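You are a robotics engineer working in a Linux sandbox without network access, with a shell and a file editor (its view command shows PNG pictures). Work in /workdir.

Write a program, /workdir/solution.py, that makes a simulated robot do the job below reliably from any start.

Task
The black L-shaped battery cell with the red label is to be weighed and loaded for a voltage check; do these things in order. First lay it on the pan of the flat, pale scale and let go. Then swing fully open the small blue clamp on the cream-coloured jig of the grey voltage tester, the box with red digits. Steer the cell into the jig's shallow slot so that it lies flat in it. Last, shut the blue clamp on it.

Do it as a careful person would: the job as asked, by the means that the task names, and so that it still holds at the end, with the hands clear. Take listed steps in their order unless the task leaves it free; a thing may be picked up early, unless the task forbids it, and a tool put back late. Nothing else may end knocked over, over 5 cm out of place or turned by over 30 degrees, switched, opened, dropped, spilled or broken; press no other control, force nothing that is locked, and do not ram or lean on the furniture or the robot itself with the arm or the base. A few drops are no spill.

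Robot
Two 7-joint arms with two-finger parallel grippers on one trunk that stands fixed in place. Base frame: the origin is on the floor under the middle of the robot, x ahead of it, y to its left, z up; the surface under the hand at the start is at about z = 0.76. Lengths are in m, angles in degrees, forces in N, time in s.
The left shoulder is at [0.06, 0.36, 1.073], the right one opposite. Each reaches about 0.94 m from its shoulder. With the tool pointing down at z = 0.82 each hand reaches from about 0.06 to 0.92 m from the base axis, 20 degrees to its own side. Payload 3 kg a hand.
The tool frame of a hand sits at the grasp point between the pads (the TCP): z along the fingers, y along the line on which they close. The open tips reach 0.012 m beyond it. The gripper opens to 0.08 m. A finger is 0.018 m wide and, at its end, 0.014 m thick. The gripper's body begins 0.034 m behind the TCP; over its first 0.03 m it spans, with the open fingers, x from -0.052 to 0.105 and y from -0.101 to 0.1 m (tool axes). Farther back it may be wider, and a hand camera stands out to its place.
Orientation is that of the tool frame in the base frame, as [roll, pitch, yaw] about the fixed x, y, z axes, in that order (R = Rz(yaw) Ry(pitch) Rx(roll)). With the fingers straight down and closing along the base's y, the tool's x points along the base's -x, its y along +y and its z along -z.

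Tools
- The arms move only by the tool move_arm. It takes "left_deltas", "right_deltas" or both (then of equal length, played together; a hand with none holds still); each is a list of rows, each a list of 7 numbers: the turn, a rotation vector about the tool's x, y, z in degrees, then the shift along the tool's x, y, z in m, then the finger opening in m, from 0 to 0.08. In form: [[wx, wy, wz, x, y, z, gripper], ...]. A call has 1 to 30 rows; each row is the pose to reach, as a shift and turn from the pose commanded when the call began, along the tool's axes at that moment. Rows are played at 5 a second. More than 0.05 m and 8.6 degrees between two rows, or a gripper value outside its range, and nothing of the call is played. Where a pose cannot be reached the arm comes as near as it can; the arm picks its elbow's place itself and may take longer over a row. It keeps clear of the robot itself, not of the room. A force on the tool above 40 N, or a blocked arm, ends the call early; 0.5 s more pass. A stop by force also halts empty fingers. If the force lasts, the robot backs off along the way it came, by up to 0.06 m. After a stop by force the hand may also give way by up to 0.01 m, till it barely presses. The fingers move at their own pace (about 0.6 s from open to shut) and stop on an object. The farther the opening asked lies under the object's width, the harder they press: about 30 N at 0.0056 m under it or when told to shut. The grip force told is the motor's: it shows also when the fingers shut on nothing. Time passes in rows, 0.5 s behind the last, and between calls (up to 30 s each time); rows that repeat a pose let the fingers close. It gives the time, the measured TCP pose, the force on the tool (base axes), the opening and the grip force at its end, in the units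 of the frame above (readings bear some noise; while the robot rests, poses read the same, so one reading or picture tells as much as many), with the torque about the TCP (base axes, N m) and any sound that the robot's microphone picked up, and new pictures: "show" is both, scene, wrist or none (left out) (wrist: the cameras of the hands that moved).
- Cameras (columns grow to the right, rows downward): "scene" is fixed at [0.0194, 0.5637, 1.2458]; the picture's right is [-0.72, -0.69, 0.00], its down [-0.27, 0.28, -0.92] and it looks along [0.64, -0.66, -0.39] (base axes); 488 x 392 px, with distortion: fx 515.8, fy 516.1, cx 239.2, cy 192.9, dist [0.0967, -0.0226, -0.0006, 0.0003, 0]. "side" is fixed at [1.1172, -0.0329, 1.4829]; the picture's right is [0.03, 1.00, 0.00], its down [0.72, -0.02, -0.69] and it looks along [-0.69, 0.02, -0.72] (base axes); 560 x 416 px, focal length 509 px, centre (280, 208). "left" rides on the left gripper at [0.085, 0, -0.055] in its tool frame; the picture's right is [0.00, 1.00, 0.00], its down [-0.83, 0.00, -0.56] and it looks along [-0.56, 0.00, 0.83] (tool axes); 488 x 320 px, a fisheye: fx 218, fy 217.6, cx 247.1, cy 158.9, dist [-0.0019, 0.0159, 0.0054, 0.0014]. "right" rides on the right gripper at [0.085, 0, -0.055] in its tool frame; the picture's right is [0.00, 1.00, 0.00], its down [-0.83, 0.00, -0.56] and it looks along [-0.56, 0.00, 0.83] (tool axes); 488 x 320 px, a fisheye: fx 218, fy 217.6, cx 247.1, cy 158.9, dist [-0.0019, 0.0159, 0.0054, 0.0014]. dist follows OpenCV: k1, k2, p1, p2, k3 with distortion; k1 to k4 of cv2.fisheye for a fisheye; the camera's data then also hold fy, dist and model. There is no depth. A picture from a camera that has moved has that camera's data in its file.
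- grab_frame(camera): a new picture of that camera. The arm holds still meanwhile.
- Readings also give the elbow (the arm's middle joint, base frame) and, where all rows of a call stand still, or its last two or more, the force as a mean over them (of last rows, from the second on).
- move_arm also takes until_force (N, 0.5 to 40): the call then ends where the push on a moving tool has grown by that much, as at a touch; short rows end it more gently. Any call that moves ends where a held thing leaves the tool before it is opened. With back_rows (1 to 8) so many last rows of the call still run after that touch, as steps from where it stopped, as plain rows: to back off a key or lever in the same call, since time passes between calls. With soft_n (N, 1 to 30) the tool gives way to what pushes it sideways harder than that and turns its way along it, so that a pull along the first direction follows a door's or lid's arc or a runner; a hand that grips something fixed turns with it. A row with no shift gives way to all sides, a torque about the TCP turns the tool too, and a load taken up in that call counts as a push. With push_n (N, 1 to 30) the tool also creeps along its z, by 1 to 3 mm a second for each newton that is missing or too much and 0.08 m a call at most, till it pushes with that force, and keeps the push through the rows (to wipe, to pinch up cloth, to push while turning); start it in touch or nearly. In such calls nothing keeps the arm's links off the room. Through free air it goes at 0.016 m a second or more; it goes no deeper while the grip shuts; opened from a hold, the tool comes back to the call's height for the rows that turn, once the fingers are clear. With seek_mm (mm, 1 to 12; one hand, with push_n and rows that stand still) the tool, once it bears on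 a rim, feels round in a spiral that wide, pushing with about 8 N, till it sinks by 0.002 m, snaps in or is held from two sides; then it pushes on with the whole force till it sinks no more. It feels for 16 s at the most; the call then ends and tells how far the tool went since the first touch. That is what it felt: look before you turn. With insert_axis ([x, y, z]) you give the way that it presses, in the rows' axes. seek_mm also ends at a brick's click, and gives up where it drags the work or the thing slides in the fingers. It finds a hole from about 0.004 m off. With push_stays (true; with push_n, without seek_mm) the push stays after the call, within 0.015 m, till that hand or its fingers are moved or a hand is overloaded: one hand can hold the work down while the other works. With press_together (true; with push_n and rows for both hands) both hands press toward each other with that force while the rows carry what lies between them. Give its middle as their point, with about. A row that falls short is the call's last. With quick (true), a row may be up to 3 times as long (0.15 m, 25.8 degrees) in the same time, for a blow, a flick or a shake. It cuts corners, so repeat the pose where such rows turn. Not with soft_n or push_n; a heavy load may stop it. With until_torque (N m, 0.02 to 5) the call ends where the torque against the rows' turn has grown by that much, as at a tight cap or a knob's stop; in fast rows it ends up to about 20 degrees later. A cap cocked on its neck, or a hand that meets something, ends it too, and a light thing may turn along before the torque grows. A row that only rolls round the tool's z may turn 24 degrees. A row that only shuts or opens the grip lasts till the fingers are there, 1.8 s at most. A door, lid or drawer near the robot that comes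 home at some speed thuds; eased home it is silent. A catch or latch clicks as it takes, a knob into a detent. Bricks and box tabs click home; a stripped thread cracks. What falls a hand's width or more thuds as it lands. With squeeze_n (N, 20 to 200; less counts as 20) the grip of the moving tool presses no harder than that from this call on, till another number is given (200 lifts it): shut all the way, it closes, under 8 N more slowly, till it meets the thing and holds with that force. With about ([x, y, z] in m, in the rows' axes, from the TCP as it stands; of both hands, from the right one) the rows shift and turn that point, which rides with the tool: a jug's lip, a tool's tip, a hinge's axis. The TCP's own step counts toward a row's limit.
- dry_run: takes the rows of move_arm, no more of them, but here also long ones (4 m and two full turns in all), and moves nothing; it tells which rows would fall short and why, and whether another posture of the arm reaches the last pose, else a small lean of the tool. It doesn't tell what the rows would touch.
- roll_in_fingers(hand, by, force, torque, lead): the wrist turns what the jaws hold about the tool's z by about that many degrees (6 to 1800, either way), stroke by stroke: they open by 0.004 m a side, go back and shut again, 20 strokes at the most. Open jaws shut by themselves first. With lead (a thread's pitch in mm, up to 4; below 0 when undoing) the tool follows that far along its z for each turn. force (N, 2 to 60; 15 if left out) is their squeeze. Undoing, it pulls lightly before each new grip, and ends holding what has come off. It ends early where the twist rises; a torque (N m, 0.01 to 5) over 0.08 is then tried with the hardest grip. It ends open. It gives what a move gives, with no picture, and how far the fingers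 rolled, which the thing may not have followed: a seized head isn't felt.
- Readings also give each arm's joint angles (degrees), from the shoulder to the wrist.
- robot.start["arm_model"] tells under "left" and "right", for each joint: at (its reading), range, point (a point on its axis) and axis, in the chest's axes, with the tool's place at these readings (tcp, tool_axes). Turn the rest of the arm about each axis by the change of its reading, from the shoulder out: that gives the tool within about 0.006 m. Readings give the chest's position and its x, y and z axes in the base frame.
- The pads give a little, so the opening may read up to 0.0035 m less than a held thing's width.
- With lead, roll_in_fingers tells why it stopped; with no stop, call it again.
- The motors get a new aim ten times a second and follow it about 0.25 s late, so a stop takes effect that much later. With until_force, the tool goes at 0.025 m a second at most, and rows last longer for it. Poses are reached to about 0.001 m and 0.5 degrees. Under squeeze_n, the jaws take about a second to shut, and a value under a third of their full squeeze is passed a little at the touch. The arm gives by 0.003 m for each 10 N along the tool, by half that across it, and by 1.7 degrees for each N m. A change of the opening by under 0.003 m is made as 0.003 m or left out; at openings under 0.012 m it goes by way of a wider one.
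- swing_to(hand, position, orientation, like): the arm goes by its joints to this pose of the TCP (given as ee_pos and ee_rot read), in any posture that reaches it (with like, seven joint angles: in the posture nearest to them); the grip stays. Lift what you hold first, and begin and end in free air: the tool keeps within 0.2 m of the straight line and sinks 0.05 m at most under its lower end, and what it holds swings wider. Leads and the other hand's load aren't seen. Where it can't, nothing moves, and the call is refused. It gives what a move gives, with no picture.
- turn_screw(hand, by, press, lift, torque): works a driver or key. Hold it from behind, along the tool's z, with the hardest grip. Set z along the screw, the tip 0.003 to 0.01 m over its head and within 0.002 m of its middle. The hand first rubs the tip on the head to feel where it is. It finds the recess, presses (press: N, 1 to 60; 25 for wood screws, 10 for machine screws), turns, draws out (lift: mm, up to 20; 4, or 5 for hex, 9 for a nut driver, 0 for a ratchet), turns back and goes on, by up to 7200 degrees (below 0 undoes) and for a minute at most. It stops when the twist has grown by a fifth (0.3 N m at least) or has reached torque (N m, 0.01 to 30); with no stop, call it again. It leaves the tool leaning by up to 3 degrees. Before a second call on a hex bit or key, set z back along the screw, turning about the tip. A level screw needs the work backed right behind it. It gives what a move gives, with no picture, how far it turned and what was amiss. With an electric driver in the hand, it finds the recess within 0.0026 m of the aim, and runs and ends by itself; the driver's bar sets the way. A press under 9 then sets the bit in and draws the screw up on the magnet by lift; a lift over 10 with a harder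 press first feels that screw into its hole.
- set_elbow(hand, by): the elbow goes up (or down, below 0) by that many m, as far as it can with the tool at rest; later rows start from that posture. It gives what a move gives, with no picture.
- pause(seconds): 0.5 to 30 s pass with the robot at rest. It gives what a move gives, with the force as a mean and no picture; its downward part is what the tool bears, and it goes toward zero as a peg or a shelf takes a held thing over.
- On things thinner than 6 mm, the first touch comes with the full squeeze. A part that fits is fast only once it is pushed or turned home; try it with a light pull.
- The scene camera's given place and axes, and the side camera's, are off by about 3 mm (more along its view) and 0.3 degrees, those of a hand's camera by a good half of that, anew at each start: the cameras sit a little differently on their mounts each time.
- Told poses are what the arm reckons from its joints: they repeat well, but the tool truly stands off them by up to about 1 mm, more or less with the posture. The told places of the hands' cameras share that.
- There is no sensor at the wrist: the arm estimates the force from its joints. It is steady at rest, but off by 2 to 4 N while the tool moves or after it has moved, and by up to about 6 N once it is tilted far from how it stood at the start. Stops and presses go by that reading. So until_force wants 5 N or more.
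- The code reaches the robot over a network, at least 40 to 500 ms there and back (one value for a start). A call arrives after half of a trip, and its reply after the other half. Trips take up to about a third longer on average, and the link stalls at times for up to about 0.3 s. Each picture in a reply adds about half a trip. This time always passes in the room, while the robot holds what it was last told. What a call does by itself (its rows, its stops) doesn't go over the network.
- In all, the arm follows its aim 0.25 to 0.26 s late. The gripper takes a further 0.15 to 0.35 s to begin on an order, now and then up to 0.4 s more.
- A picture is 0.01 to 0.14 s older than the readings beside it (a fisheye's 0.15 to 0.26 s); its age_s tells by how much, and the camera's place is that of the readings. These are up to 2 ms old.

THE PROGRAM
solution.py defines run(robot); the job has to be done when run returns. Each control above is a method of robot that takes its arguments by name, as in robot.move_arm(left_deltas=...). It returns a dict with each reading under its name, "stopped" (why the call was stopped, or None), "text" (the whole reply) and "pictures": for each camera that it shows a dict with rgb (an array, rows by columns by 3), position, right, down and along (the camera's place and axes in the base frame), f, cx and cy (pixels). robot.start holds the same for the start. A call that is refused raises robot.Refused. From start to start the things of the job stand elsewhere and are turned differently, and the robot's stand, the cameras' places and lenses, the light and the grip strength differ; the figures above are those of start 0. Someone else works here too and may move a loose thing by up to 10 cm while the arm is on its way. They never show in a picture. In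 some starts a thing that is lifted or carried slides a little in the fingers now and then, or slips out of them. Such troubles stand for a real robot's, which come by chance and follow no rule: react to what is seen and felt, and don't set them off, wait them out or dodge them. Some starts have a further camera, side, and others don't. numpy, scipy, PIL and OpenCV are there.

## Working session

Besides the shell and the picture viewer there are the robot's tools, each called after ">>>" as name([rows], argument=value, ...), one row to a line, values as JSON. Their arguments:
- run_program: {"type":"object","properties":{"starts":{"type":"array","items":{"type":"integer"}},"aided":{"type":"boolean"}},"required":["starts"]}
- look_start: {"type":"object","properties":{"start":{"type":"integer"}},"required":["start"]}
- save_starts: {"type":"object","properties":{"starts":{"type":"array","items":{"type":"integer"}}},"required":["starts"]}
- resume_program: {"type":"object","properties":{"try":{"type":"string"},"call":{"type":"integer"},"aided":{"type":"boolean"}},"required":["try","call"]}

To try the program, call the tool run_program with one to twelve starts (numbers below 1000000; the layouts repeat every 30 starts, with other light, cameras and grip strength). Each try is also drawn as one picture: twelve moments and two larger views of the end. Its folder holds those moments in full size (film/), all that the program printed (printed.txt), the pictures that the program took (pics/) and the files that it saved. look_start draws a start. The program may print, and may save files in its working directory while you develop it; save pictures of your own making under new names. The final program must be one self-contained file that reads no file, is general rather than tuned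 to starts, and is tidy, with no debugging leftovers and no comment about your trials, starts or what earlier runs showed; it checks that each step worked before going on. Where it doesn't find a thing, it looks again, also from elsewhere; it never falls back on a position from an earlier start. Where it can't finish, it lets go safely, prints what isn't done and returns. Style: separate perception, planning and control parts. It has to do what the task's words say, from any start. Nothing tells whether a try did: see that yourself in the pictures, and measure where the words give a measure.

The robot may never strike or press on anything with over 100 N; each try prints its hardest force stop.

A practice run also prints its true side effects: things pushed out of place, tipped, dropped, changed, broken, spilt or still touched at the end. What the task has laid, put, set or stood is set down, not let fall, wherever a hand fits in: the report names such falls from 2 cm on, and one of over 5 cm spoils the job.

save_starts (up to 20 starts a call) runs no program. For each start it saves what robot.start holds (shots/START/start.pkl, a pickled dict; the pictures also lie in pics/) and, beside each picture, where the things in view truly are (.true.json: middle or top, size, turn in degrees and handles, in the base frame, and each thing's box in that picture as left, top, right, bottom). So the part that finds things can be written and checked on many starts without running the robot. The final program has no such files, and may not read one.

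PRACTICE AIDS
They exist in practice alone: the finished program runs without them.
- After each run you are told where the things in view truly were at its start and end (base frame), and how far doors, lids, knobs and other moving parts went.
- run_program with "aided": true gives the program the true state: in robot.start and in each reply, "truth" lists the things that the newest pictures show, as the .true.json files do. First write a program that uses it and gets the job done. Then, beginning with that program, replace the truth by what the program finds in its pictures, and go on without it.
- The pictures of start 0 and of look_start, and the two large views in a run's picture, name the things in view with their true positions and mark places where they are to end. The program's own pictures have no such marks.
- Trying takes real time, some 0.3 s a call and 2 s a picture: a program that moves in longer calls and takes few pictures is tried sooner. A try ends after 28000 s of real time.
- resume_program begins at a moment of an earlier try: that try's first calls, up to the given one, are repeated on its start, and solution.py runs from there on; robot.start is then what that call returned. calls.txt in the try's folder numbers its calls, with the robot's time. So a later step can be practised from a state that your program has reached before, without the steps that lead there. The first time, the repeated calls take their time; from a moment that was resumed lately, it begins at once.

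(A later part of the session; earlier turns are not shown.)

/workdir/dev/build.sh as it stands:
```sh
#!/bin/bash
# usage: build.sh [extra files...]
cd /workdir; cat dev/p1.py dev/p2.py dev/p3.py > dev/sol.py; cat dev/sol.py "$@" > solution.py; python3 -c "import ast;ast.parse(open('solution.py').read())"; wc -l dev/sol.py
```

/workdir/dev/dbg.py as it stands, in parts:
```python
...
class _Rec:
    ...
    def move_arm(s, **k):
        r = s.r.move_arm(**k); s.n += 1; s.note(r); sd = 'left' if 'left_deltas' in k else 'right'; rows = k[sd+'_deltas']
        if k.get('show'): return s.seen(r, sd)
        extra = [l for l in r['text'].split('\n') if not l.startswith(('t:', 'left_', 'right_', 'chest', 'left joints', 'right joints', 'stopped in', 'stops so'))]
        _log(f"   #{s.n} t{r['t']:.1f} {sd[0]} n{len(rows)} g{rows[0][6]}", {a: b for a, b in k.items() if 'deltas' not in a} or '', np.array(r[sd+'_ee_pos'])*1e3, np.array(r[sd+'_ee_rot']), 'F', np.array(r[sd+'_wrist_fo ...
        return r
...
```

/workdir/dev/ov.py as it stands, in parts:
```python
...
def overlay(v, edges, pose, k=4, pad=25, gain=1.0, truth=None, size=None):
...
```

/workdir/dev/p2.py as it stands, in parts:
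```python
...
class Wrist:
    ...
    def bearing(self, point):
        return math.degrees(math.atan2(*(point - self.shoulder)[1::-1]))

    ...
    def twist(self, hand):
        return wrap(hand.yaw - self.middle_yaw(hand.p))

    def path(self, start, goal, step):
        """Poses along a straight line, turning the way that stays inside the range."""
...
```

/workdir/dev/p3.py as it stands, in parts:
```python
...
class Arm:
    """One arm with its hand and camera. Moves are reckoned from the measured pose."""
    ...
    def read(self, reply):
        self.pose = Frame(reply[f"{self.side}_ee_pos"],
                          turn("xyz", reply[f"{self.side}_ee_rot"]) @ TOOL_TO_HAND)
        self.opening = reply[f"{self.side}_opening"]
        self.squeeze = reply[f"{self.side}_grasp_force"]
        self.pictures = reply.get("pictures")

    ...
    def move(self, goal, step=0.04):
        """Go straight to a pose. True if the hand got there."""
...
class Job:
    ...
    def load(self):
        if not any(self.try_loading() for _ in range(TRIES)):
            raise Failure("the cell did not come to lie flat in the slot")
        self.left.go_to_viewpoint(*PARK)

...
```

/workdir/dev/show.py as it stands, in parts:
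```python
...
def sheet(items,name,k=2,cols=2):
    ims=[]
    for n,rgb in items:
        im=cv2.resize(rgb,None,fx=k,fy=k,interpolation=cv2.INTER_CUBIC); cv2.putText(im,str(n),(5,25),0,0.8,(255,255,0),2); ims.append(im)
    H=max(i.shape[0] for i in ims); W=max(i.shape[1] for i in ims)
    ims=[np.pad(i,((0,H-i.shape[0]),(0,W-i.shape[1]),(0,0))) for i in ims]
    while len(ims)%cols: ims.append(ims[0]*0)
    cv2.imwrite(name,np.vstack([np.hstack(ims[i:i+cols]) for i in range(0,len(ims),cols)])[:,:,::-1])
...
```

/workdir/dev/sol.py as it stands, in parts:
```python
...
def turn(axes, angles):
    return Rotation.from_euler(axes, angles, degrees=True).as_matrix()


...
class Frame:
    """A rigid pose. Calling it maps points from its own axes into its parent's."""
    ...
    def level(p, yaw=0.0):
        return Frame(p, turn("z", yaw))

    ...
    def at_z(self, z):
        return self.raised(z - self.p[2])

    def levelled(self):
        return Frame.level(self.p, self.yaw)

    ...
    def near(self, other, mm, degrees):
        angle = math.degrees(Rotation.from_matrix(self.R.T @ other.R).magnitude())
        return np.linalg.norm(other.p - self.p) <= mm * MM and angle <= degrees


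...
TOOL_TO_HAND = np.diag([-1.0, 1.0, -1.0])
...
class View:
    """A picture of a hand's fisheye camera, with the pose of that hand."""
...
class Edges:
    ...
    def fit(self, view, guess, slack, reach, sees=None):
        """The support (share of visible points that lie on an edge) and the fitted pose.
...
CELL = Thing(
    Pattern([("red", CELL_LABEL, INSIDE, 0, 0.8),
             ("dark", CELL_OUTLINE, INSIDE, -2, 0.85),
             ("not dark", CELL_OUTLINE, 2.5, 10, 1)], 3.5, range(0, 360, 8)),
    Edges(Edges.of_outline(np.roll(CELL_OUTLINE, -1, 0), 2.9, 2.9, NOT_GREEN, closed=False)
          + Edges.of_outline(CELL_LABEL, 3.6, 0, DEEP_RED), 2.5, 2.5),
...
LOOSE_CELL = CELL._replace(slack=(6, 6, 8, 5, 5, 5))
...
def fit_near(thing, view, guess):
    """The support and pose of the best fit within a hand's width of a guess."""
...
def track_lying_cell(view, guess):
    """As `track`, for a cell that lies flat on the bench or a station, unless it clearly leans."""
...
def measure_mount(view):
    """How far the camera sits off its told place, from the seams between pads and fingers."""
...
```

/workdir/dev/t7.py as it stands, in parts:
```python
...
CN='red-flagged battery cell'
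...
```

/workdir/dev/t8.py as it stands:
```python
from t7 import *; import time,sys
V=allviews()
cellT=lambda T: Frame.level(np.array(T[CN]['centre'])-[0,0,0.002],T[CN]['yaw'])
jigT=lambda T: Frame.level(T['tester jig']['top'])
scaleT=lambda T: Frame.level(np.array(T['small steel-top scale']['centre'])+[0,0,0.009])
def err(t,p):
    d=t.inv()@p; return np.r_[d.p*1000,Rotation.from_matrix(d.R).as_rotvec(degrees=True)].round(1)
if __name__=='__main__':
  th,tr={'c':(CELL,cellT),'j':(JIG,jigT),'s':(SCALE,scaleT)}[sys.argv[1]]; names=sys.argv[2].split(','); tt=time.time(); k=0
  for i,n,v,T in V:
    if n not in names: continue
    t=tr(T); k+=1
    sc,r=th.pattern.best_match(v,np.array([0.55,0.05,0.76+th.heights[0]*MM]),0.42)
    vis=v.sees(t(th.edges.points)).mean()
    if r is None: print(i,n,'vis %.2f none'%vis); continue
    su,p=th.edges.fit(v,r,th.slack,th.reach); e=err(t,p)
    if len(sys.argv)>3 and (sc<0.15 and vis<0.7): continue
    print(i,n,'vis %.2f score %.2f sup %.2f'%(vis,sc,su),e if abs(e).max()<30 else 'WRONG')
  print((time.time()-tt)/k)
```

```bash
cd /workdir/dev; cat > t20.py <<'EOF'
from t8 import *; from ov import overlay; from show import sheet
def run_views(path):
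    out=[]; mount={}
    for k,(n,side,p,P,R,op,T) in enumerate(pickle.load(open(path+'/views.pkl','rb'))):
        H=Frame(P,R)
        if mount.get(side) is None and op>0.07: mount[side]=measure_mount(View(p,H,op))
        out.append((path[-11:],k,View(p,H,op,mount.get(side) if mount.get(side) is not None else np.zeros(3)),T))
    return out
def true_cell(T):
    t=T[CN]; R=turn('y',-t['tilt'])@turn('z',t['yaw'])
    return Frame(np.array(t['centre'])-R@np.array([0,0,0.002]),R)
LEAN=[(r,k,v,true_cell(T)) for d in sorted(glob.glob('/workdir/runs/010_*')) for r,k,v,T in run_views(d) if CN in T and T[CN]['tilt']>8 and v.opening>0.04]
if __name__=='__main__':
    items=[]
    for r,k,v,t in LEAN:
        if v.hand.p[2]>0.95: continue
        s0,p0=CELL.edges.fit(v,t,LOOSE_CELL.slack,3); g=t.levelled().at_z(0.76); p=track_lying_cell(v,g)
        sf=max(fit_near(CELL,v,t.levelled().at_z(z))[0] for z in(0.76,0.778))
        print(r,k,'h%.0f tilt%.0f'%((v.hand.p[2]-t.p[2])*1e3,t.tilt),'from truth %.2f'%s0,err(t,p0),'flat %.2f'%sf,'| got',p and err(t,p), p and round(CELL.edges.fit(v,p,LOOSE_CELL.slack,0.8)[0],2))
        if p and not p.near(t,6,8) and len(items)<8: items+=[(f'{k} got',overlay(v,CELL.edges,p,size=470,gain=1.3)),(f'{k} true',overlay(v,CELL.edges,p0,size=470,gain=1.3))]
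    sheet(items,'../v/a.png',1,4)
EOF
python3 t20.py; cd ..; grep -B7 -A4 -m1 "out of reach" runs/010_start0/log.txt | sed -e 's/  */ /g' | cut -c1-420
```

```text
/010_start0 11 h97 tilt26 from truth 0.75 [ 0.4 -0.8 -1.5  1.8 -1.7  0.6] flat 0.54 | got [ 0.3 -0.8 -1.5  1.8 -1.8  0.6] 0.75
/010_start0 12 h100 tilt26 from truth 0.83 [-0.4 -0.1 -0.5  1.3 -1.5 -0.1] flat 0.73 | got [-0.4 -0.1 -0.6 -0.8 -2.2  0.2] 0.83
/010_start0 13 h46 tilt26 from truth 0.96 [-0.4 -0.1  0.4 -0.5 -2.6  0.2] flat 0.59 | got [-0.2 -0.2 -0.1 -3.1 -2.4  0.1] 0.96
/010_start0 21 h80 tilt24 from truth 0.74 [ 0.4 -1.2 -2.2  1.5 -0.9  0.5] flat 0.54 | got [ 3.9 -3.5 -6.6  1.3 -2.5  1. ] 0.86
/010_start0 22 h99 tilt24 from truth 0.99 [-0.2 -0.2  0.1 -1.2 -1.6  0. ] flat 0.68 | got [-0.2 -0.3 -0.7 -6.3 -2.1  0.1] 0.99
/010_start0 23 h44 tilt24 from truth 0.99 [-0.1  0.1 -0.  -0.9 -1.3  0. ] flat 0.61 | got [-0.1 -0.  -0.2 -2.8 -1.3 -0. ] 0.99
/010_start0 31 h80 tilt21 from truth 0.71 [ 0.5 -1.3 -3.   0.8 -0.2  0.1] flat 0.58 | got [ 4.  -3.6 -7.4  0.8 -1.7  0.6] 0.86
/010_start0 32 h99 tilt21 from truth 0.99 [-0.3 -0.6 -1.1 -1.7  0.2 -0.4] flat 0.72 | got [-0.3 -0.7 -1.6 -6.4 -0.4 -0.4] 0.99
/010_start0 33 h41 tilt21 from truth 0.81 [-0.2  0.2 -1.4  0.1  0.7 -0. ] flat 0.67 | got [ 0.1  0.4 -2.3 -1.3  1.9  0.2] 0.93
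/010_start0 41 h84 tilt15 from truth 0.73 [-1.5  0.4 -0.7  0.5 -0.4  0.4] flat 0.75 | got [  1.   -1.2  -8.1 -15.   -0.2   0.4] 0.73
/010_start0 42 h97 tilt15 from truth 0.97 [-0.5  0.3 -0.6 -0.8 -1.6  0.2] flat 0.74 | got [-0.4  0.8 -2.3 -2.9  0.1  0.7] 0.95
/010_start0 43 h43 tilt15 from truth 0.77 [-0.3  0.1 -0.9 -2.3 -1.2 -0.8] flat 0.68 | got [  1.7  -3.8   9.7 -15.   -0.    1.9] 0.66
/010_start1 9 h77 tilt29 from truth 0.87 [-1.8  0.7  2.  -0.1  1.3 -0.3] flat 0.52 | got [-1.8  0.7  2.  -0.2  1.3 -0.3] 0.87
/010_start1 10 h101 tilt29 from truth 0.91 [-0.3 -0.8 -0.5  0.9  0.1 -0. ] flat 0.59 | got [-0.3 -0.7 -0.7 -1.1 -0.4  0.1] 0.92
/010_start1 11 h46 tilt29 from truth 0.99 [-0.5 -0.9  0.  -0.2 -0.8  0.2] flat 0.57 | got [-0.5 -0.9 -0.1 -0.7 -0.7  0.2] 0.99
/010_start1 20 h79 tilt24 from truth 0.74 [ 0.3 -0.9 -0.5  1.6 -0.5 -0. ] flat 0.56 | got [ 0.5 -1.4 -1.4  1.3 -1.3  0.3] 0.74
/010_start1 21 h99 tilt24 from truth 1.00 [-0.2 -0.5 -0.7  0.1  0.1 -0.8] flat 0.70 | got [-0.2 -0.6 -0.9 -1.1  0.  -0.8] 1.0
/010_start1 22 h44 tilt24 from truth 1.00 [-0.3 -0.5  0.2 -0.3 -0.9 -0.6] flat 0.59 | got [-0.3 -0.5  0.2 -0.7 -0.9 -0.6] 1.0
/010_start1 31 h80 tilt21 from truth 0.69 [ 0.5 -1.2 -1.9  0.9 -4.1  0.7] flat 0.59 | got [ 4.9 -3.4 -7.  -0.2 -6.   1.3] 0.82
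/010_start1 32 h96 tilt21 from truth 1.00 [-0.4 -0.4 -1.1 -0.9 -4.8  0.3] flat 0.74 | got [-0.4 -0.5 -1.5 -5.  -5.4  0.3] 1.0
/010_start1 33 h43 tilt21 from truth 0.99 [-0.4 -0.1 -0.6  0.1 -4.5  0.4] flat 0.61 | got [-0.4 -0.1 -0.6  0.1 -4.5  0.4] 0.99
/010_start1 41 h96 tilt14 from truth 0.71 [-2.9  1.3  6.2  1.   3.5  0.4] flat 0.66 | got [ 0.7 -0.7 -3.5 -0.7 -1.9  1.5] 0.83
/010_start1 42 h88 tilt14 from truth 0.88 [-0.4 -0.2 -1.1 -0.7 -0.2  1.1] flat 0.59 | got [-0.4 -0.2 -1.1 -1.5 -0.2  1.1] 0.88
/010_start1 43 h33 tilt14 from truth 0.99 [-0.6  0.1 -0.1 -0.3  0.2  1.1] flat 0.54 | got [-0.5  0.1 -0.2 -0.6  0.2  1.1] 0.99
/010_start1 51 h82 tilt18 from truth 0.72 [ 0.5 -1.7 -0.2  0.1 -0.8  0.1] flat 0.59 | got [ 4.7 -4.2 -6.1  0.2 -3.3  1. ] 0.83
/010_start1 52 h97 tilt18 from truth 0.98 [ 0.8 -0.7 -0.9 -1.6 -1.5  0.1] flat 0.74 | got [ 0.8 -0.9 -1.1 -6.3 -2.1  0.1] 0.98
/010_start1 53 h42 tilt18 from truth 0.81 [ 0.4 -0.9 -0.3 -2.7 -2.5 -1. ] flat 0.69 | got [  3.2  -4.2   9.8 -18.   -0.9   0.3] 0.72
/010_start1 61 h99 tilt13 from truth 0.89 [-1.9 -0.6 -0.1 -0.  -0.7  0.4] flat 0.68 | got [-1.6 -0.6  0.   0.   0.2  0.4] 0.89
/010_start1 62 h91 tilt13 from truth 0.84 [-2.8 -0.4  0.4 -0.2 -2.3  0.4] flat 0.66 | got [-0.3 -0.5 -1.8 -0.8  0.   0.2] 0.84
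/010_start1 63 h36 tilt13 from truth 0.94 [-1.1 -0.3 -0.4 -0.3  0.3  0.2] flat 0.57 | got [-1.1 -0.3 -0.3 -0.2  0.4  0.2] 0.94
< track held [455.3 194.3 791.4 y-112.2 t0.0] -> [454.5 193.9 791.0 y-112.0 t0.5] (0.1s)
< pick -> True (1.3s)
< grip_suits_slot [7.9 12.2 -13.0 y0.2 t0.6] -> True (0.0s)
< grip_suits_slot [7.9 12.2 -13.0 y0.2 t0.6] -> True (0.0s)
< grip_suits_slot [7.9 12.2 -13.0 y0.2 t0.6] -> True (0.0s)
< grip_suits_slot [7.9 12.2 -13.0 y0.2 t0.6] -> True (0.0s)
< grip_suits_slot [7.9 12.2 -13.0 y0.2 t0.6] -> True (0.0s)
 #183 t363.0 l n10 g0.0 [ 446.5 -105. 804.4] [-179.6 -0.1 88.6] F [-2.1 0.7 -0.3] op 0.0349 23.0 q [164 -96 -94 108 -97 88 1] ['left hand out of reach, approached as far as the arm can: row 9 (row 9: joint 1 at its end (1 is at the shoulder); short by 0.022 m and 1.0 degrees)']
 #184 t363.9 l n2 g0.0 [ 446.5 -106. 804.4] [-179.7 0. 88.6] F [-1.7 0.1 0.2] op 0.0349 23.2 q [164 -99 -92 108 -99 90 0] ['left hand out of reach, approached as far as the arm can: row 1 (row 1: joint 1, 2 at its end (1 is at the shoulder); short by 0.02 m and 1.0 degrees)']
 #185 t364.8 l n2 g0.0 [ 446.5 -106.1 804.4] [-179.6 0. 88.6] F [-1.7 0. 0.1] op 0.0349 22.9 q [164 -99 -92 108 -99 90 0] ['left hand out of reach, approached as far as the arm can: row 1 (row 1: joint 1, 2 at its end (1 is at the shoulder); short by 0.02 m and 1.0 degrees)']
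> give_back
 #186 t366.5 l n5 g0.0 [ 446.4 -106.1 804.4] [-179.6 0. 88.6] F [-1.7 0.1 0.1] op 0.0349 23.1 q [164 -99 -92 108 -99 90 0] 
```

View /workdir/v/a.png

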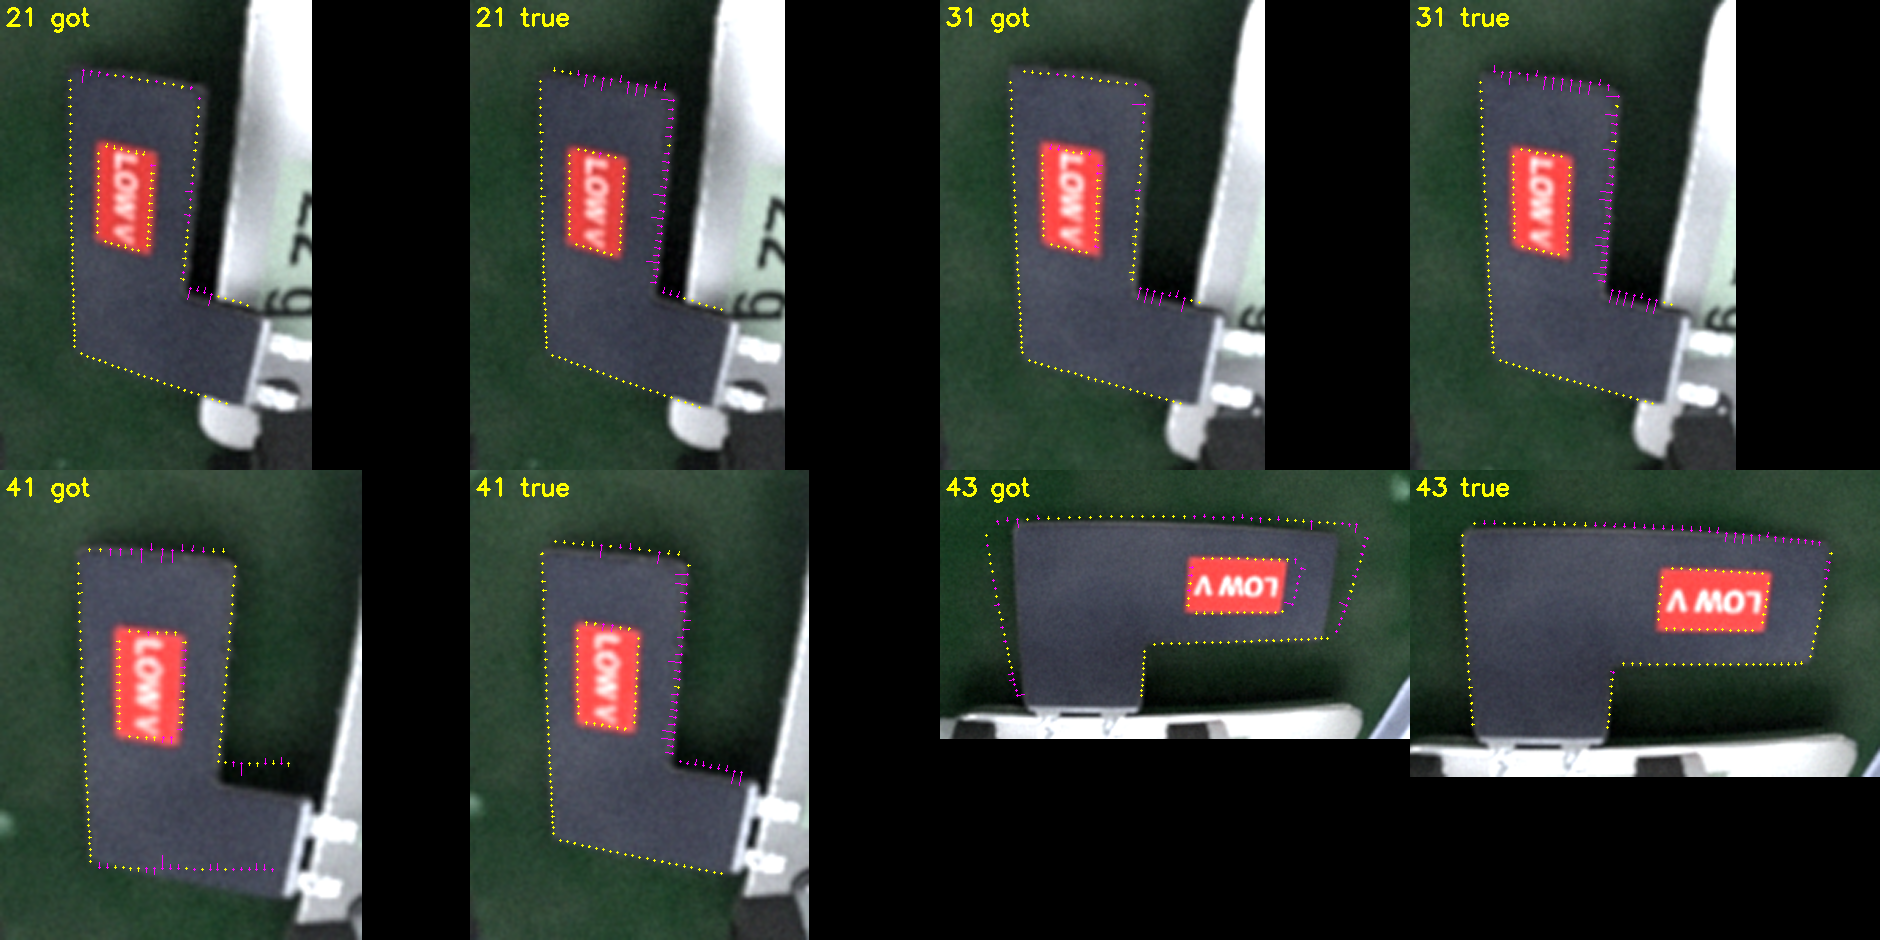

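```bash
cd /workdir; python3 - <<'EOF'
import re
for r,lo,hi in(('010_start0',10,185),):
  last=None
  for l in open(f'runs/{r}/log.txt'):
    m=re.match(r'\s+#(\d+) t\S+ l n(\d+) .*?\[([-\d. ]+)\] \[([-\d. ]+)\] F.* q \[([-\d ]+)\]',l)
    if m and lo<=int(m[1])<=hi:
        p=[round(float(x)) for x in m[3].split()]; y=(float(m[4].split()[2])+360)%360-180; q=list(map(int,m[5].split()))
        if last is None or max(abs(a-b) for a,b in zip(q,last))>14: print(m[1],p,round(y),q); last=q
EOF
```

```text
10 [491, 2, 1000] -119 [32, 7, 8, 121, -1, 52, -78]
11 [490, 3, 852] -118 [32, 22, 7, 125, -5, 33, -75]
15 [494, 7, 1000] -119 [30, 6, 9, 121, -1, 52, -79]
16 [442, 61, 1000] -118 [29, -5, 8, 136, 1, 49, -81]
17 [442, 62, 852] -117 [29, 13, 8, 140, -4, 27, -76]
27 [442, 234, 804] -90 [20, 12, -1, 155, 1, 14, -72]
28 [577, 232, 806] -90 [17, 25, -3, 130, 2, 25, -78]
32 [577, 232, 1000] -90 [17, 2, -3, 127, 0, 50, -76]
34 [573, 235, 870] -91 [16, 16, -2, 132, 1, 33, -78]
36 [572, 236, 1000] -91 [15, 2, -2, 128, 0, 51, -77]
37 [596, 192, 1000] -3 [20, 7, -2, 121, 1, 52, 14]
38 [596, 193, 873] -3 [22, 19, -5, 125, 3, 36, 12]
48 [468, 191, 823] -4 [27, 12, -4, 148, 2, 20, 17]
54 [456, 160, 1000] -24 [25, -12, 2, 144, 0, 49, 3]
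55 [446, 205, 1000] -112 [33, -18, -11, 149, -4, 48, -86]
56 [444, 206, 852] -111 [33, 4, -11, 154, 2, 22, -91]
61 [448, 205, 773] -113 [31, 20, -6, 151, 12, 10, -100]
66 [442, 233, 805] -91 [35, 12, -14, 154, 12, 14, -81]
67 [567, 233, 806] -91 [30, 24, -14, 132, 15, 25, -87]
71 [566, 233, 1000] -91 [32, 1, -18, 129, 0, 51, -77]
73 [566, 230, 852] -89 [33, 18, -18, 133, 10, 30, -81]
75 [566, 231, 1001] -89 [34, 0, -19, 129, 0, 50, -74]
76 [595, 192, 1000] -1 [36, 7, -19, 121, 3, 52, 15]
77 [593, 193, 870] -1 [36, 20, -19, 125, 11, 36, 9]
87 [470, 195, 822] -2 [40, 13, -16, 148, 11, 20, 13]
90 [457, 160, 790] -23 [38, 19, -9, 146, 10, 15, -4]
93 [457, 160, 1000] -23 [39, -12, -12, 144, -4, 49, 7]
94 [445, 205, 1000] -112 [48, -19, -26, 149, -11, 49, -82]
95 [445, 206, 852] -112 [50, 4, -27, 153, 6, 23, -94]
97 [446, 206, 798] -113 [47, 16, -21, 152, 22, 14, -107]
105 [442, 234, 805] -91 [50, 14, -27, 154, 21, 16, -88]
106 [556, 233, 804] -90 [42, 26, -25, 133, 24, 26, -93]
110 [556, 234, 1000] -90 [48, -1, -34, 131, -1, 50, -75]
112 [558, 233, 851] -87 [47, 19, -31, 134, 19, 31, -86]
114 [558, 232, 1000] -87 [51, -1, -36, 131, -1, 50, -72]
115 [588, 198, 1000] 2 [56, 7, -40, 123, 7, 52, 14]
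116 [588, 199, 870] 2 [51, 22, -34, 127, 22, 36, 4]
126 [473, 196, 825] 2 [56, 15, -31, 147, 21, 22, 9]
127 [459, 163, 824] -22 [55, 14, -26, 147, 16, 21, -7]
132 [457, 162, 1000] -22 [59, -14, -33, 144, -10, 49, 12]
133 [445, 210, 1000] -112 [68, -25, -47, 148, -24, 52, -73]
134 [445, 210, 852] -112 [79, 7, -55, 153, 15, 23, -101]
136 [446, 209, 798] -113 [65, 19, -36, 150, 38, 18, -119]
144 [442, 234, 805] -90 [69, 18, -42, 153, 40, 18, -100]
145 [544, 233, 804] -90 [59, 29, -39, 134, 40, 28, -103]
149 [544, 232, 1000] -90 [81, -8, -66, 133, -9, 50, -69]
151 [545, 232, 852] -90 [68, 24, -50, 135, 33, 34, -98]
153 [545, 232, 999] -89 [86, -8, -70, 133, -9, 50, -68]
154 [574, 193, 1001] -1 [87, 10, -70, 125, 12, 52, 8]
155 [575, 194, 865] -1 [69, 28, -50, 127, 34, 39, -6]
165 [471, 196, 811] -1 [76, 23, -46, 145, 43, 24, -10]
168 [459, 159, 779] -22 [70, 27, -35, 143, 46, 21, -29]
170 [459, 159, 850] -22 [83, 14, -52, 147, 26, 27, -14]
171 [460, 160, 1000] -22 [82, -20, -55, 142, -21, 52, 20]
172 [445, 205, 1000] -113 [88, -40, -64, 146, -42, 61, -59]
173 [445, 206, 852] -113 [117, -27, -103, 150, -51, 35, -55]
175 [447, 207, 798] -112 [132, -33, -122, 147, -63, 31, -47]
183 [446, -105, 804] -91 [164, -96, -94, 108, -97, 88, 1]
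```

```bash
cd /workdir; cat > dev/elb.py <<'EOF'


def run(robot):
    a = Arm(robot, 'left'); Q = {}
    def q(tag, r=None):
        r = r or robot.move_arm(left_deltas=[[0]*6+[0.08]]); a.read(r); Q['q'] = np.array(r['left_joint angles'])
        print(tag, round(r['t'], 1), np.round(Q['q']).astype(int), np.round(np.array(r['left_ee_pos'])*1e3), np.round(r['left_ee_rot']), np.round(np.array(r['left_elbow'])*1e3), r['stopped'] or '', [l[:150] for l in r['text'].split('\n') if not l.startswith(('t:', 'left_', 'right_', 'chest', 'left joints', 'right joints'))] or '')
    def loop(n):
        for _ in range(n):
            for p, y in (((0.445, 0.21, 1.0), -112), ((0.445, 0.21, 0.83), -112), ((0.48, 0.21, 0.83), -90), ((0.48, 0.21, 1.0), -90), ((0.48, 0.19, 1.0), 40), ((0.48, 0.19, 0.83), 40), ((0.45, 0.16, 0.83), -22), ((0.45, 0.16, 1.0), -22)):
                a.move(Frame.level(p, y))
    def like():
        j = Q['q']; return [-a.wrist.bearing(a.pose.p), j[1]*math.cos(math.radians(j[2])), 0, j[3], 0, j[5], -45 + a.wrist.twist(a.pose)]
    def swing():
        rot = Rotation.from_matrix(a.pose.R @ TOOL_TO_HAND).as_euler('xyz', degrees=True)
        q('swing', robot.swing_to(hand='left', position=[float(v) for v in a.pose.p], orientation=[float(v) for v in rot], like=[float(v) for v in like()]))
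    def elbow():
        try: q('elbow', robot.set_elbow(hand='left', by=0.15))
        except robot.Refused as e: print('refused', e)
    loop(2); q('drift'); elbow(); elbow(); a.move(Frame.level((0.45, 0.16, 0.85), -22)); q('low'); elbow()
    loop(3); q('drift'); swing()
    loop(6); q('drift'); elbow(); swing()
EOF
dev/build.sh dev/elb.py
```

```text
1031 dev/sol.py
```

>>> run_program(starts=[0], aided=true)

```text
start 0: the program ran to its end; ended at 242 s after 102 calls; force stops 0; side effects: none; picture: runs/011_start0/film.png
truly, at the start (base frame, m): red-flagged battery cell middle [0.5, -0.006, 0.762], turned -119.0 degrees; small steel-top scale pan top [0.718, 0.225, 0.778], turned -90.0 degrees; blue tester clamp middle [0.698, -0.161, 0.796], turned to -0.0 degrees (shut 0.0, open 62.0); tester jig top [0.65, -0.13, 0.778], turned -90.0 degrees; gauge zero key middle [0.62, 0.05, 0.921], slid to -0.0 (shut 0.0, open 0.002); orange gauge lifter middle [0.638, 0.075, 0.828], slid to -0.0 (shut 0.0, open 0.02); small steel-top scale tare button middle [0.614, 0.17, 0.779], slid to -0.0 (shut 0.0, open 0.002); thickness gauge middle [0.675, 0.05, 0.855], turned -90.0 degrees; battery cell middle [0.524, -0.523, 0.862], turned -89.0 degrees; cell tabs middle [0.562, -0.553, 0.863], turned to 17.4 degrees (shut 0.0, open 20.0); cell tabs middle [0.518, -0.051, 0.762], turned to -0.0 degrees (shut 0.0, open 20.0); small steel-top scale middle [0.7, 0.225, 0.769], turned -90.0 degrees; cell tabs middle [0.463, -0.555, 0.863], turned to 17.4 degrees (shut 0.0, open 20.0); battery cell middle [0.425, -0.525, 0.862], turned -88.0 degrees; battery cell middle [0.666, -0.515, 0.767], turned -88.0 degrees; tester power switch middle [0.737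, -0.078, 0.801], turned to 22.0 degrees (shut -22.0, open 22.0)
truly, at the end (base frame, m): red-flagged battery cell middle [0.5, -0.006, 0.762], turned -119.0 degrees; small steel-top scale pan top [0.718, 0.225, 0.778], turned -90.0 degrees; blue tester clamp middle [0.698, -0.161, 0.796], turned to -0.0 degrees (shut 0.0, open 62.0); tester jig top [0.65, -0.13, 0.778], turned -90.0 degrees; gauge zero key middle [0.62, 0.05, 0.921], slid to -0.0 (shut 0.0, open 0.002); orange gauge lifter middle [0.638, 0.075, 0.828], slid to -0.0 (shut 0.0, open 0.02); small steel-top scale tare button middle [0.614, 0.17, 0.779], slid to -0.0 (shut 0.0, open 0.002); battery cell middle [0.524, -0.523, 0.862], turned -89.0 degrees; cell tabs middle [0.562, -0.553, 0.863], turned to 17.4 degrees (shut 0.0, open 20.0); thickness gauge middle [0.675, 0.05, 0.855], turned -90.0 degrees; cell tabs middle [0.518, -0.051, 0.762], turned to -0.0 degrees (shut 0.0, open 20.0); cell tabs middle [0.463, -0.555, 0.863], turned to 17.4 degrees (shut 0.0, open 20.0); battery cell middle [0.425, -0.525, 0.862], turned -88.0 degrees; small steel-top scale middle [0.7, 0.225, 0.769], turned -90.0 degrees; battery cell middle [0.666, -0.515, 0.767], turned -88.0 degrees; tester power switch middle [0.737, -0.078, 0.801], turned to 22.0 degrees (shut -22.0, open 22.0)
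truly, parts that move: blue tester clamp turns from 0 (shut) to 62 (open) degrees: -0 at the start, -0 to -0 on the way, -0 at the end; gauge zero key slides from 0 (shut) to 2 (open) mm: -0 at the start, -0 to -0 on the way, -0 at the end; orange gauge lifter slides from 0 (shut) to 20 (open) mm: -0 at the start, -0 to -0 on the way, -0 at the end; small steel-top scale tare button slides from 0 (shut) to 2 (open) mm: -0 at the start, -0 to -0 on the way, -0 at the end; cell tabs turns from 0 (shut) to 20 (open) degrees: 17.4 at the start, 17.4 to 17.4 on the way, 17.4 at the end; cell tabs turns from 0 (shut) to 20 (open) degrees: -0 at the start, -0 to -0 on the way, -0 at the end; cell tabs turns from 0 (shut) to 20 (open) degrees: 17.4 at the start, 17.4 to 17.4 on the way, 17.4 at the end; tester power switch turns from -22 (shut) to 22 (open) degrees: 22 at the start, 22 to 22 on the way, 22 at the end
drift 41.9 [  5 -14  22 145   7  49   0] [ 450.  161. 1000.] [-180.    0.  158.] [  54.  330. 1398.]  
elbow 42.9 [  5 -14  22 145   7  49   0] [ 450.  161. 1000.] [-180.    0.  158.] [  54.  330. 1398.]  ['left hand out of reach, approached as far as the arm can: row 1']
elbow 43.9 [  5 -14  22 145   7  49   0] [ 450.  161. 1000.] [-180.    0.  158.] [  54.  330. 1398.]  ['left hand out of reach, approached as far as the arm can: row 1']
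low 46.4 [  5   8  21 149  -7  23  10] [450. 160. 850.] [180.   0. 158.] [ 175.  321. 1376.]  
elbow 47.4 [  5   8  21 149  -7  23  10] [450. 160. 850.] [180.   0. 158.] [ 175.  321. 1376.]  ['left hand out of reach, approached as far as the arm can: row 1']
drift 109.9 [-89  28 117 143 -30  55  28] [ 451.  161. 1000.] [180.  -0. 158.] [ 135.  473. 1370.]  
swing 114.2 [ 24 -13   3 144   1  49   4] [ 451.  161. 1000.] [-180.   -0.  158.] [  67.  352. 1399.]  
drift 238.2 [-29 -23  55 144  23  52 -12] [ 450.  160. 1000.] [180.   0. 158.] [  24.  263. 1383.]  
elbow 239.9 [  3 -14  24 144   8  49   0] [ 450.  160. 1000.] [180.  -0. 158.] [  53.  326. 1398.]  ['left hand out of reach, approached as far as the arm can: row 1']
swing 241.4 [ 27 -13   0 145   0  48   5] [450. 160. 999.] [180.   0. 158.] [  68.  356. 1399.]
```

```bash
cd /workdir; ls; ls dev runs | head -100; cat dev/build.sh; wc -l dev/p*.py
```

```text
dev
pics
runs
shots
solution.py
start0
v
dev:
__pycache__
ba0.py
base.py
build.sh
cam.py
data.py
dbg.py
elb.py
fing.py
lean.py
ov.py
p1.py
p1_old.py
p2.py
p3.py
sheet.py
show.py
sol.py
summ.py
t1.py
t10.py
t11.py
t12.py
t13.py
t13b.py
t14.py
t15.py
t16.py
t17.py
t18.py
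t19.py
t2.py
t20.py
t3.py
t4.py
t5.py
t6.py
t7.py
t8.py
t9.py
tab.py

runs:
003_start0
004_start0
005_start0
006_start1
006_start16
006_start18
006_start2
006_start23
006_start29
006_start3
006_start4
006_start5
006_start7
006_start8
006_start9
007_start0
007_start3
008_start3
009_start16
009_start3
009_start7
009_start9
010_start0
010_start1
011_start0
#!/bin/bash
# usage: build.sh [extra files...]
cd /workdir; cat dev/p1.py dev/p2.py dev/p3.py > dev/sol.py; cat dev/sol.py "$@" > solution.py; python3 -c "import ast;ast.parse(open('solution.py').read())"; wc -l dev/sol.py
  470 dev/p1.py
  460 dev/p1_old.py
  171 dev/p2.py
  390 dev/p3.py
 1491 total
```

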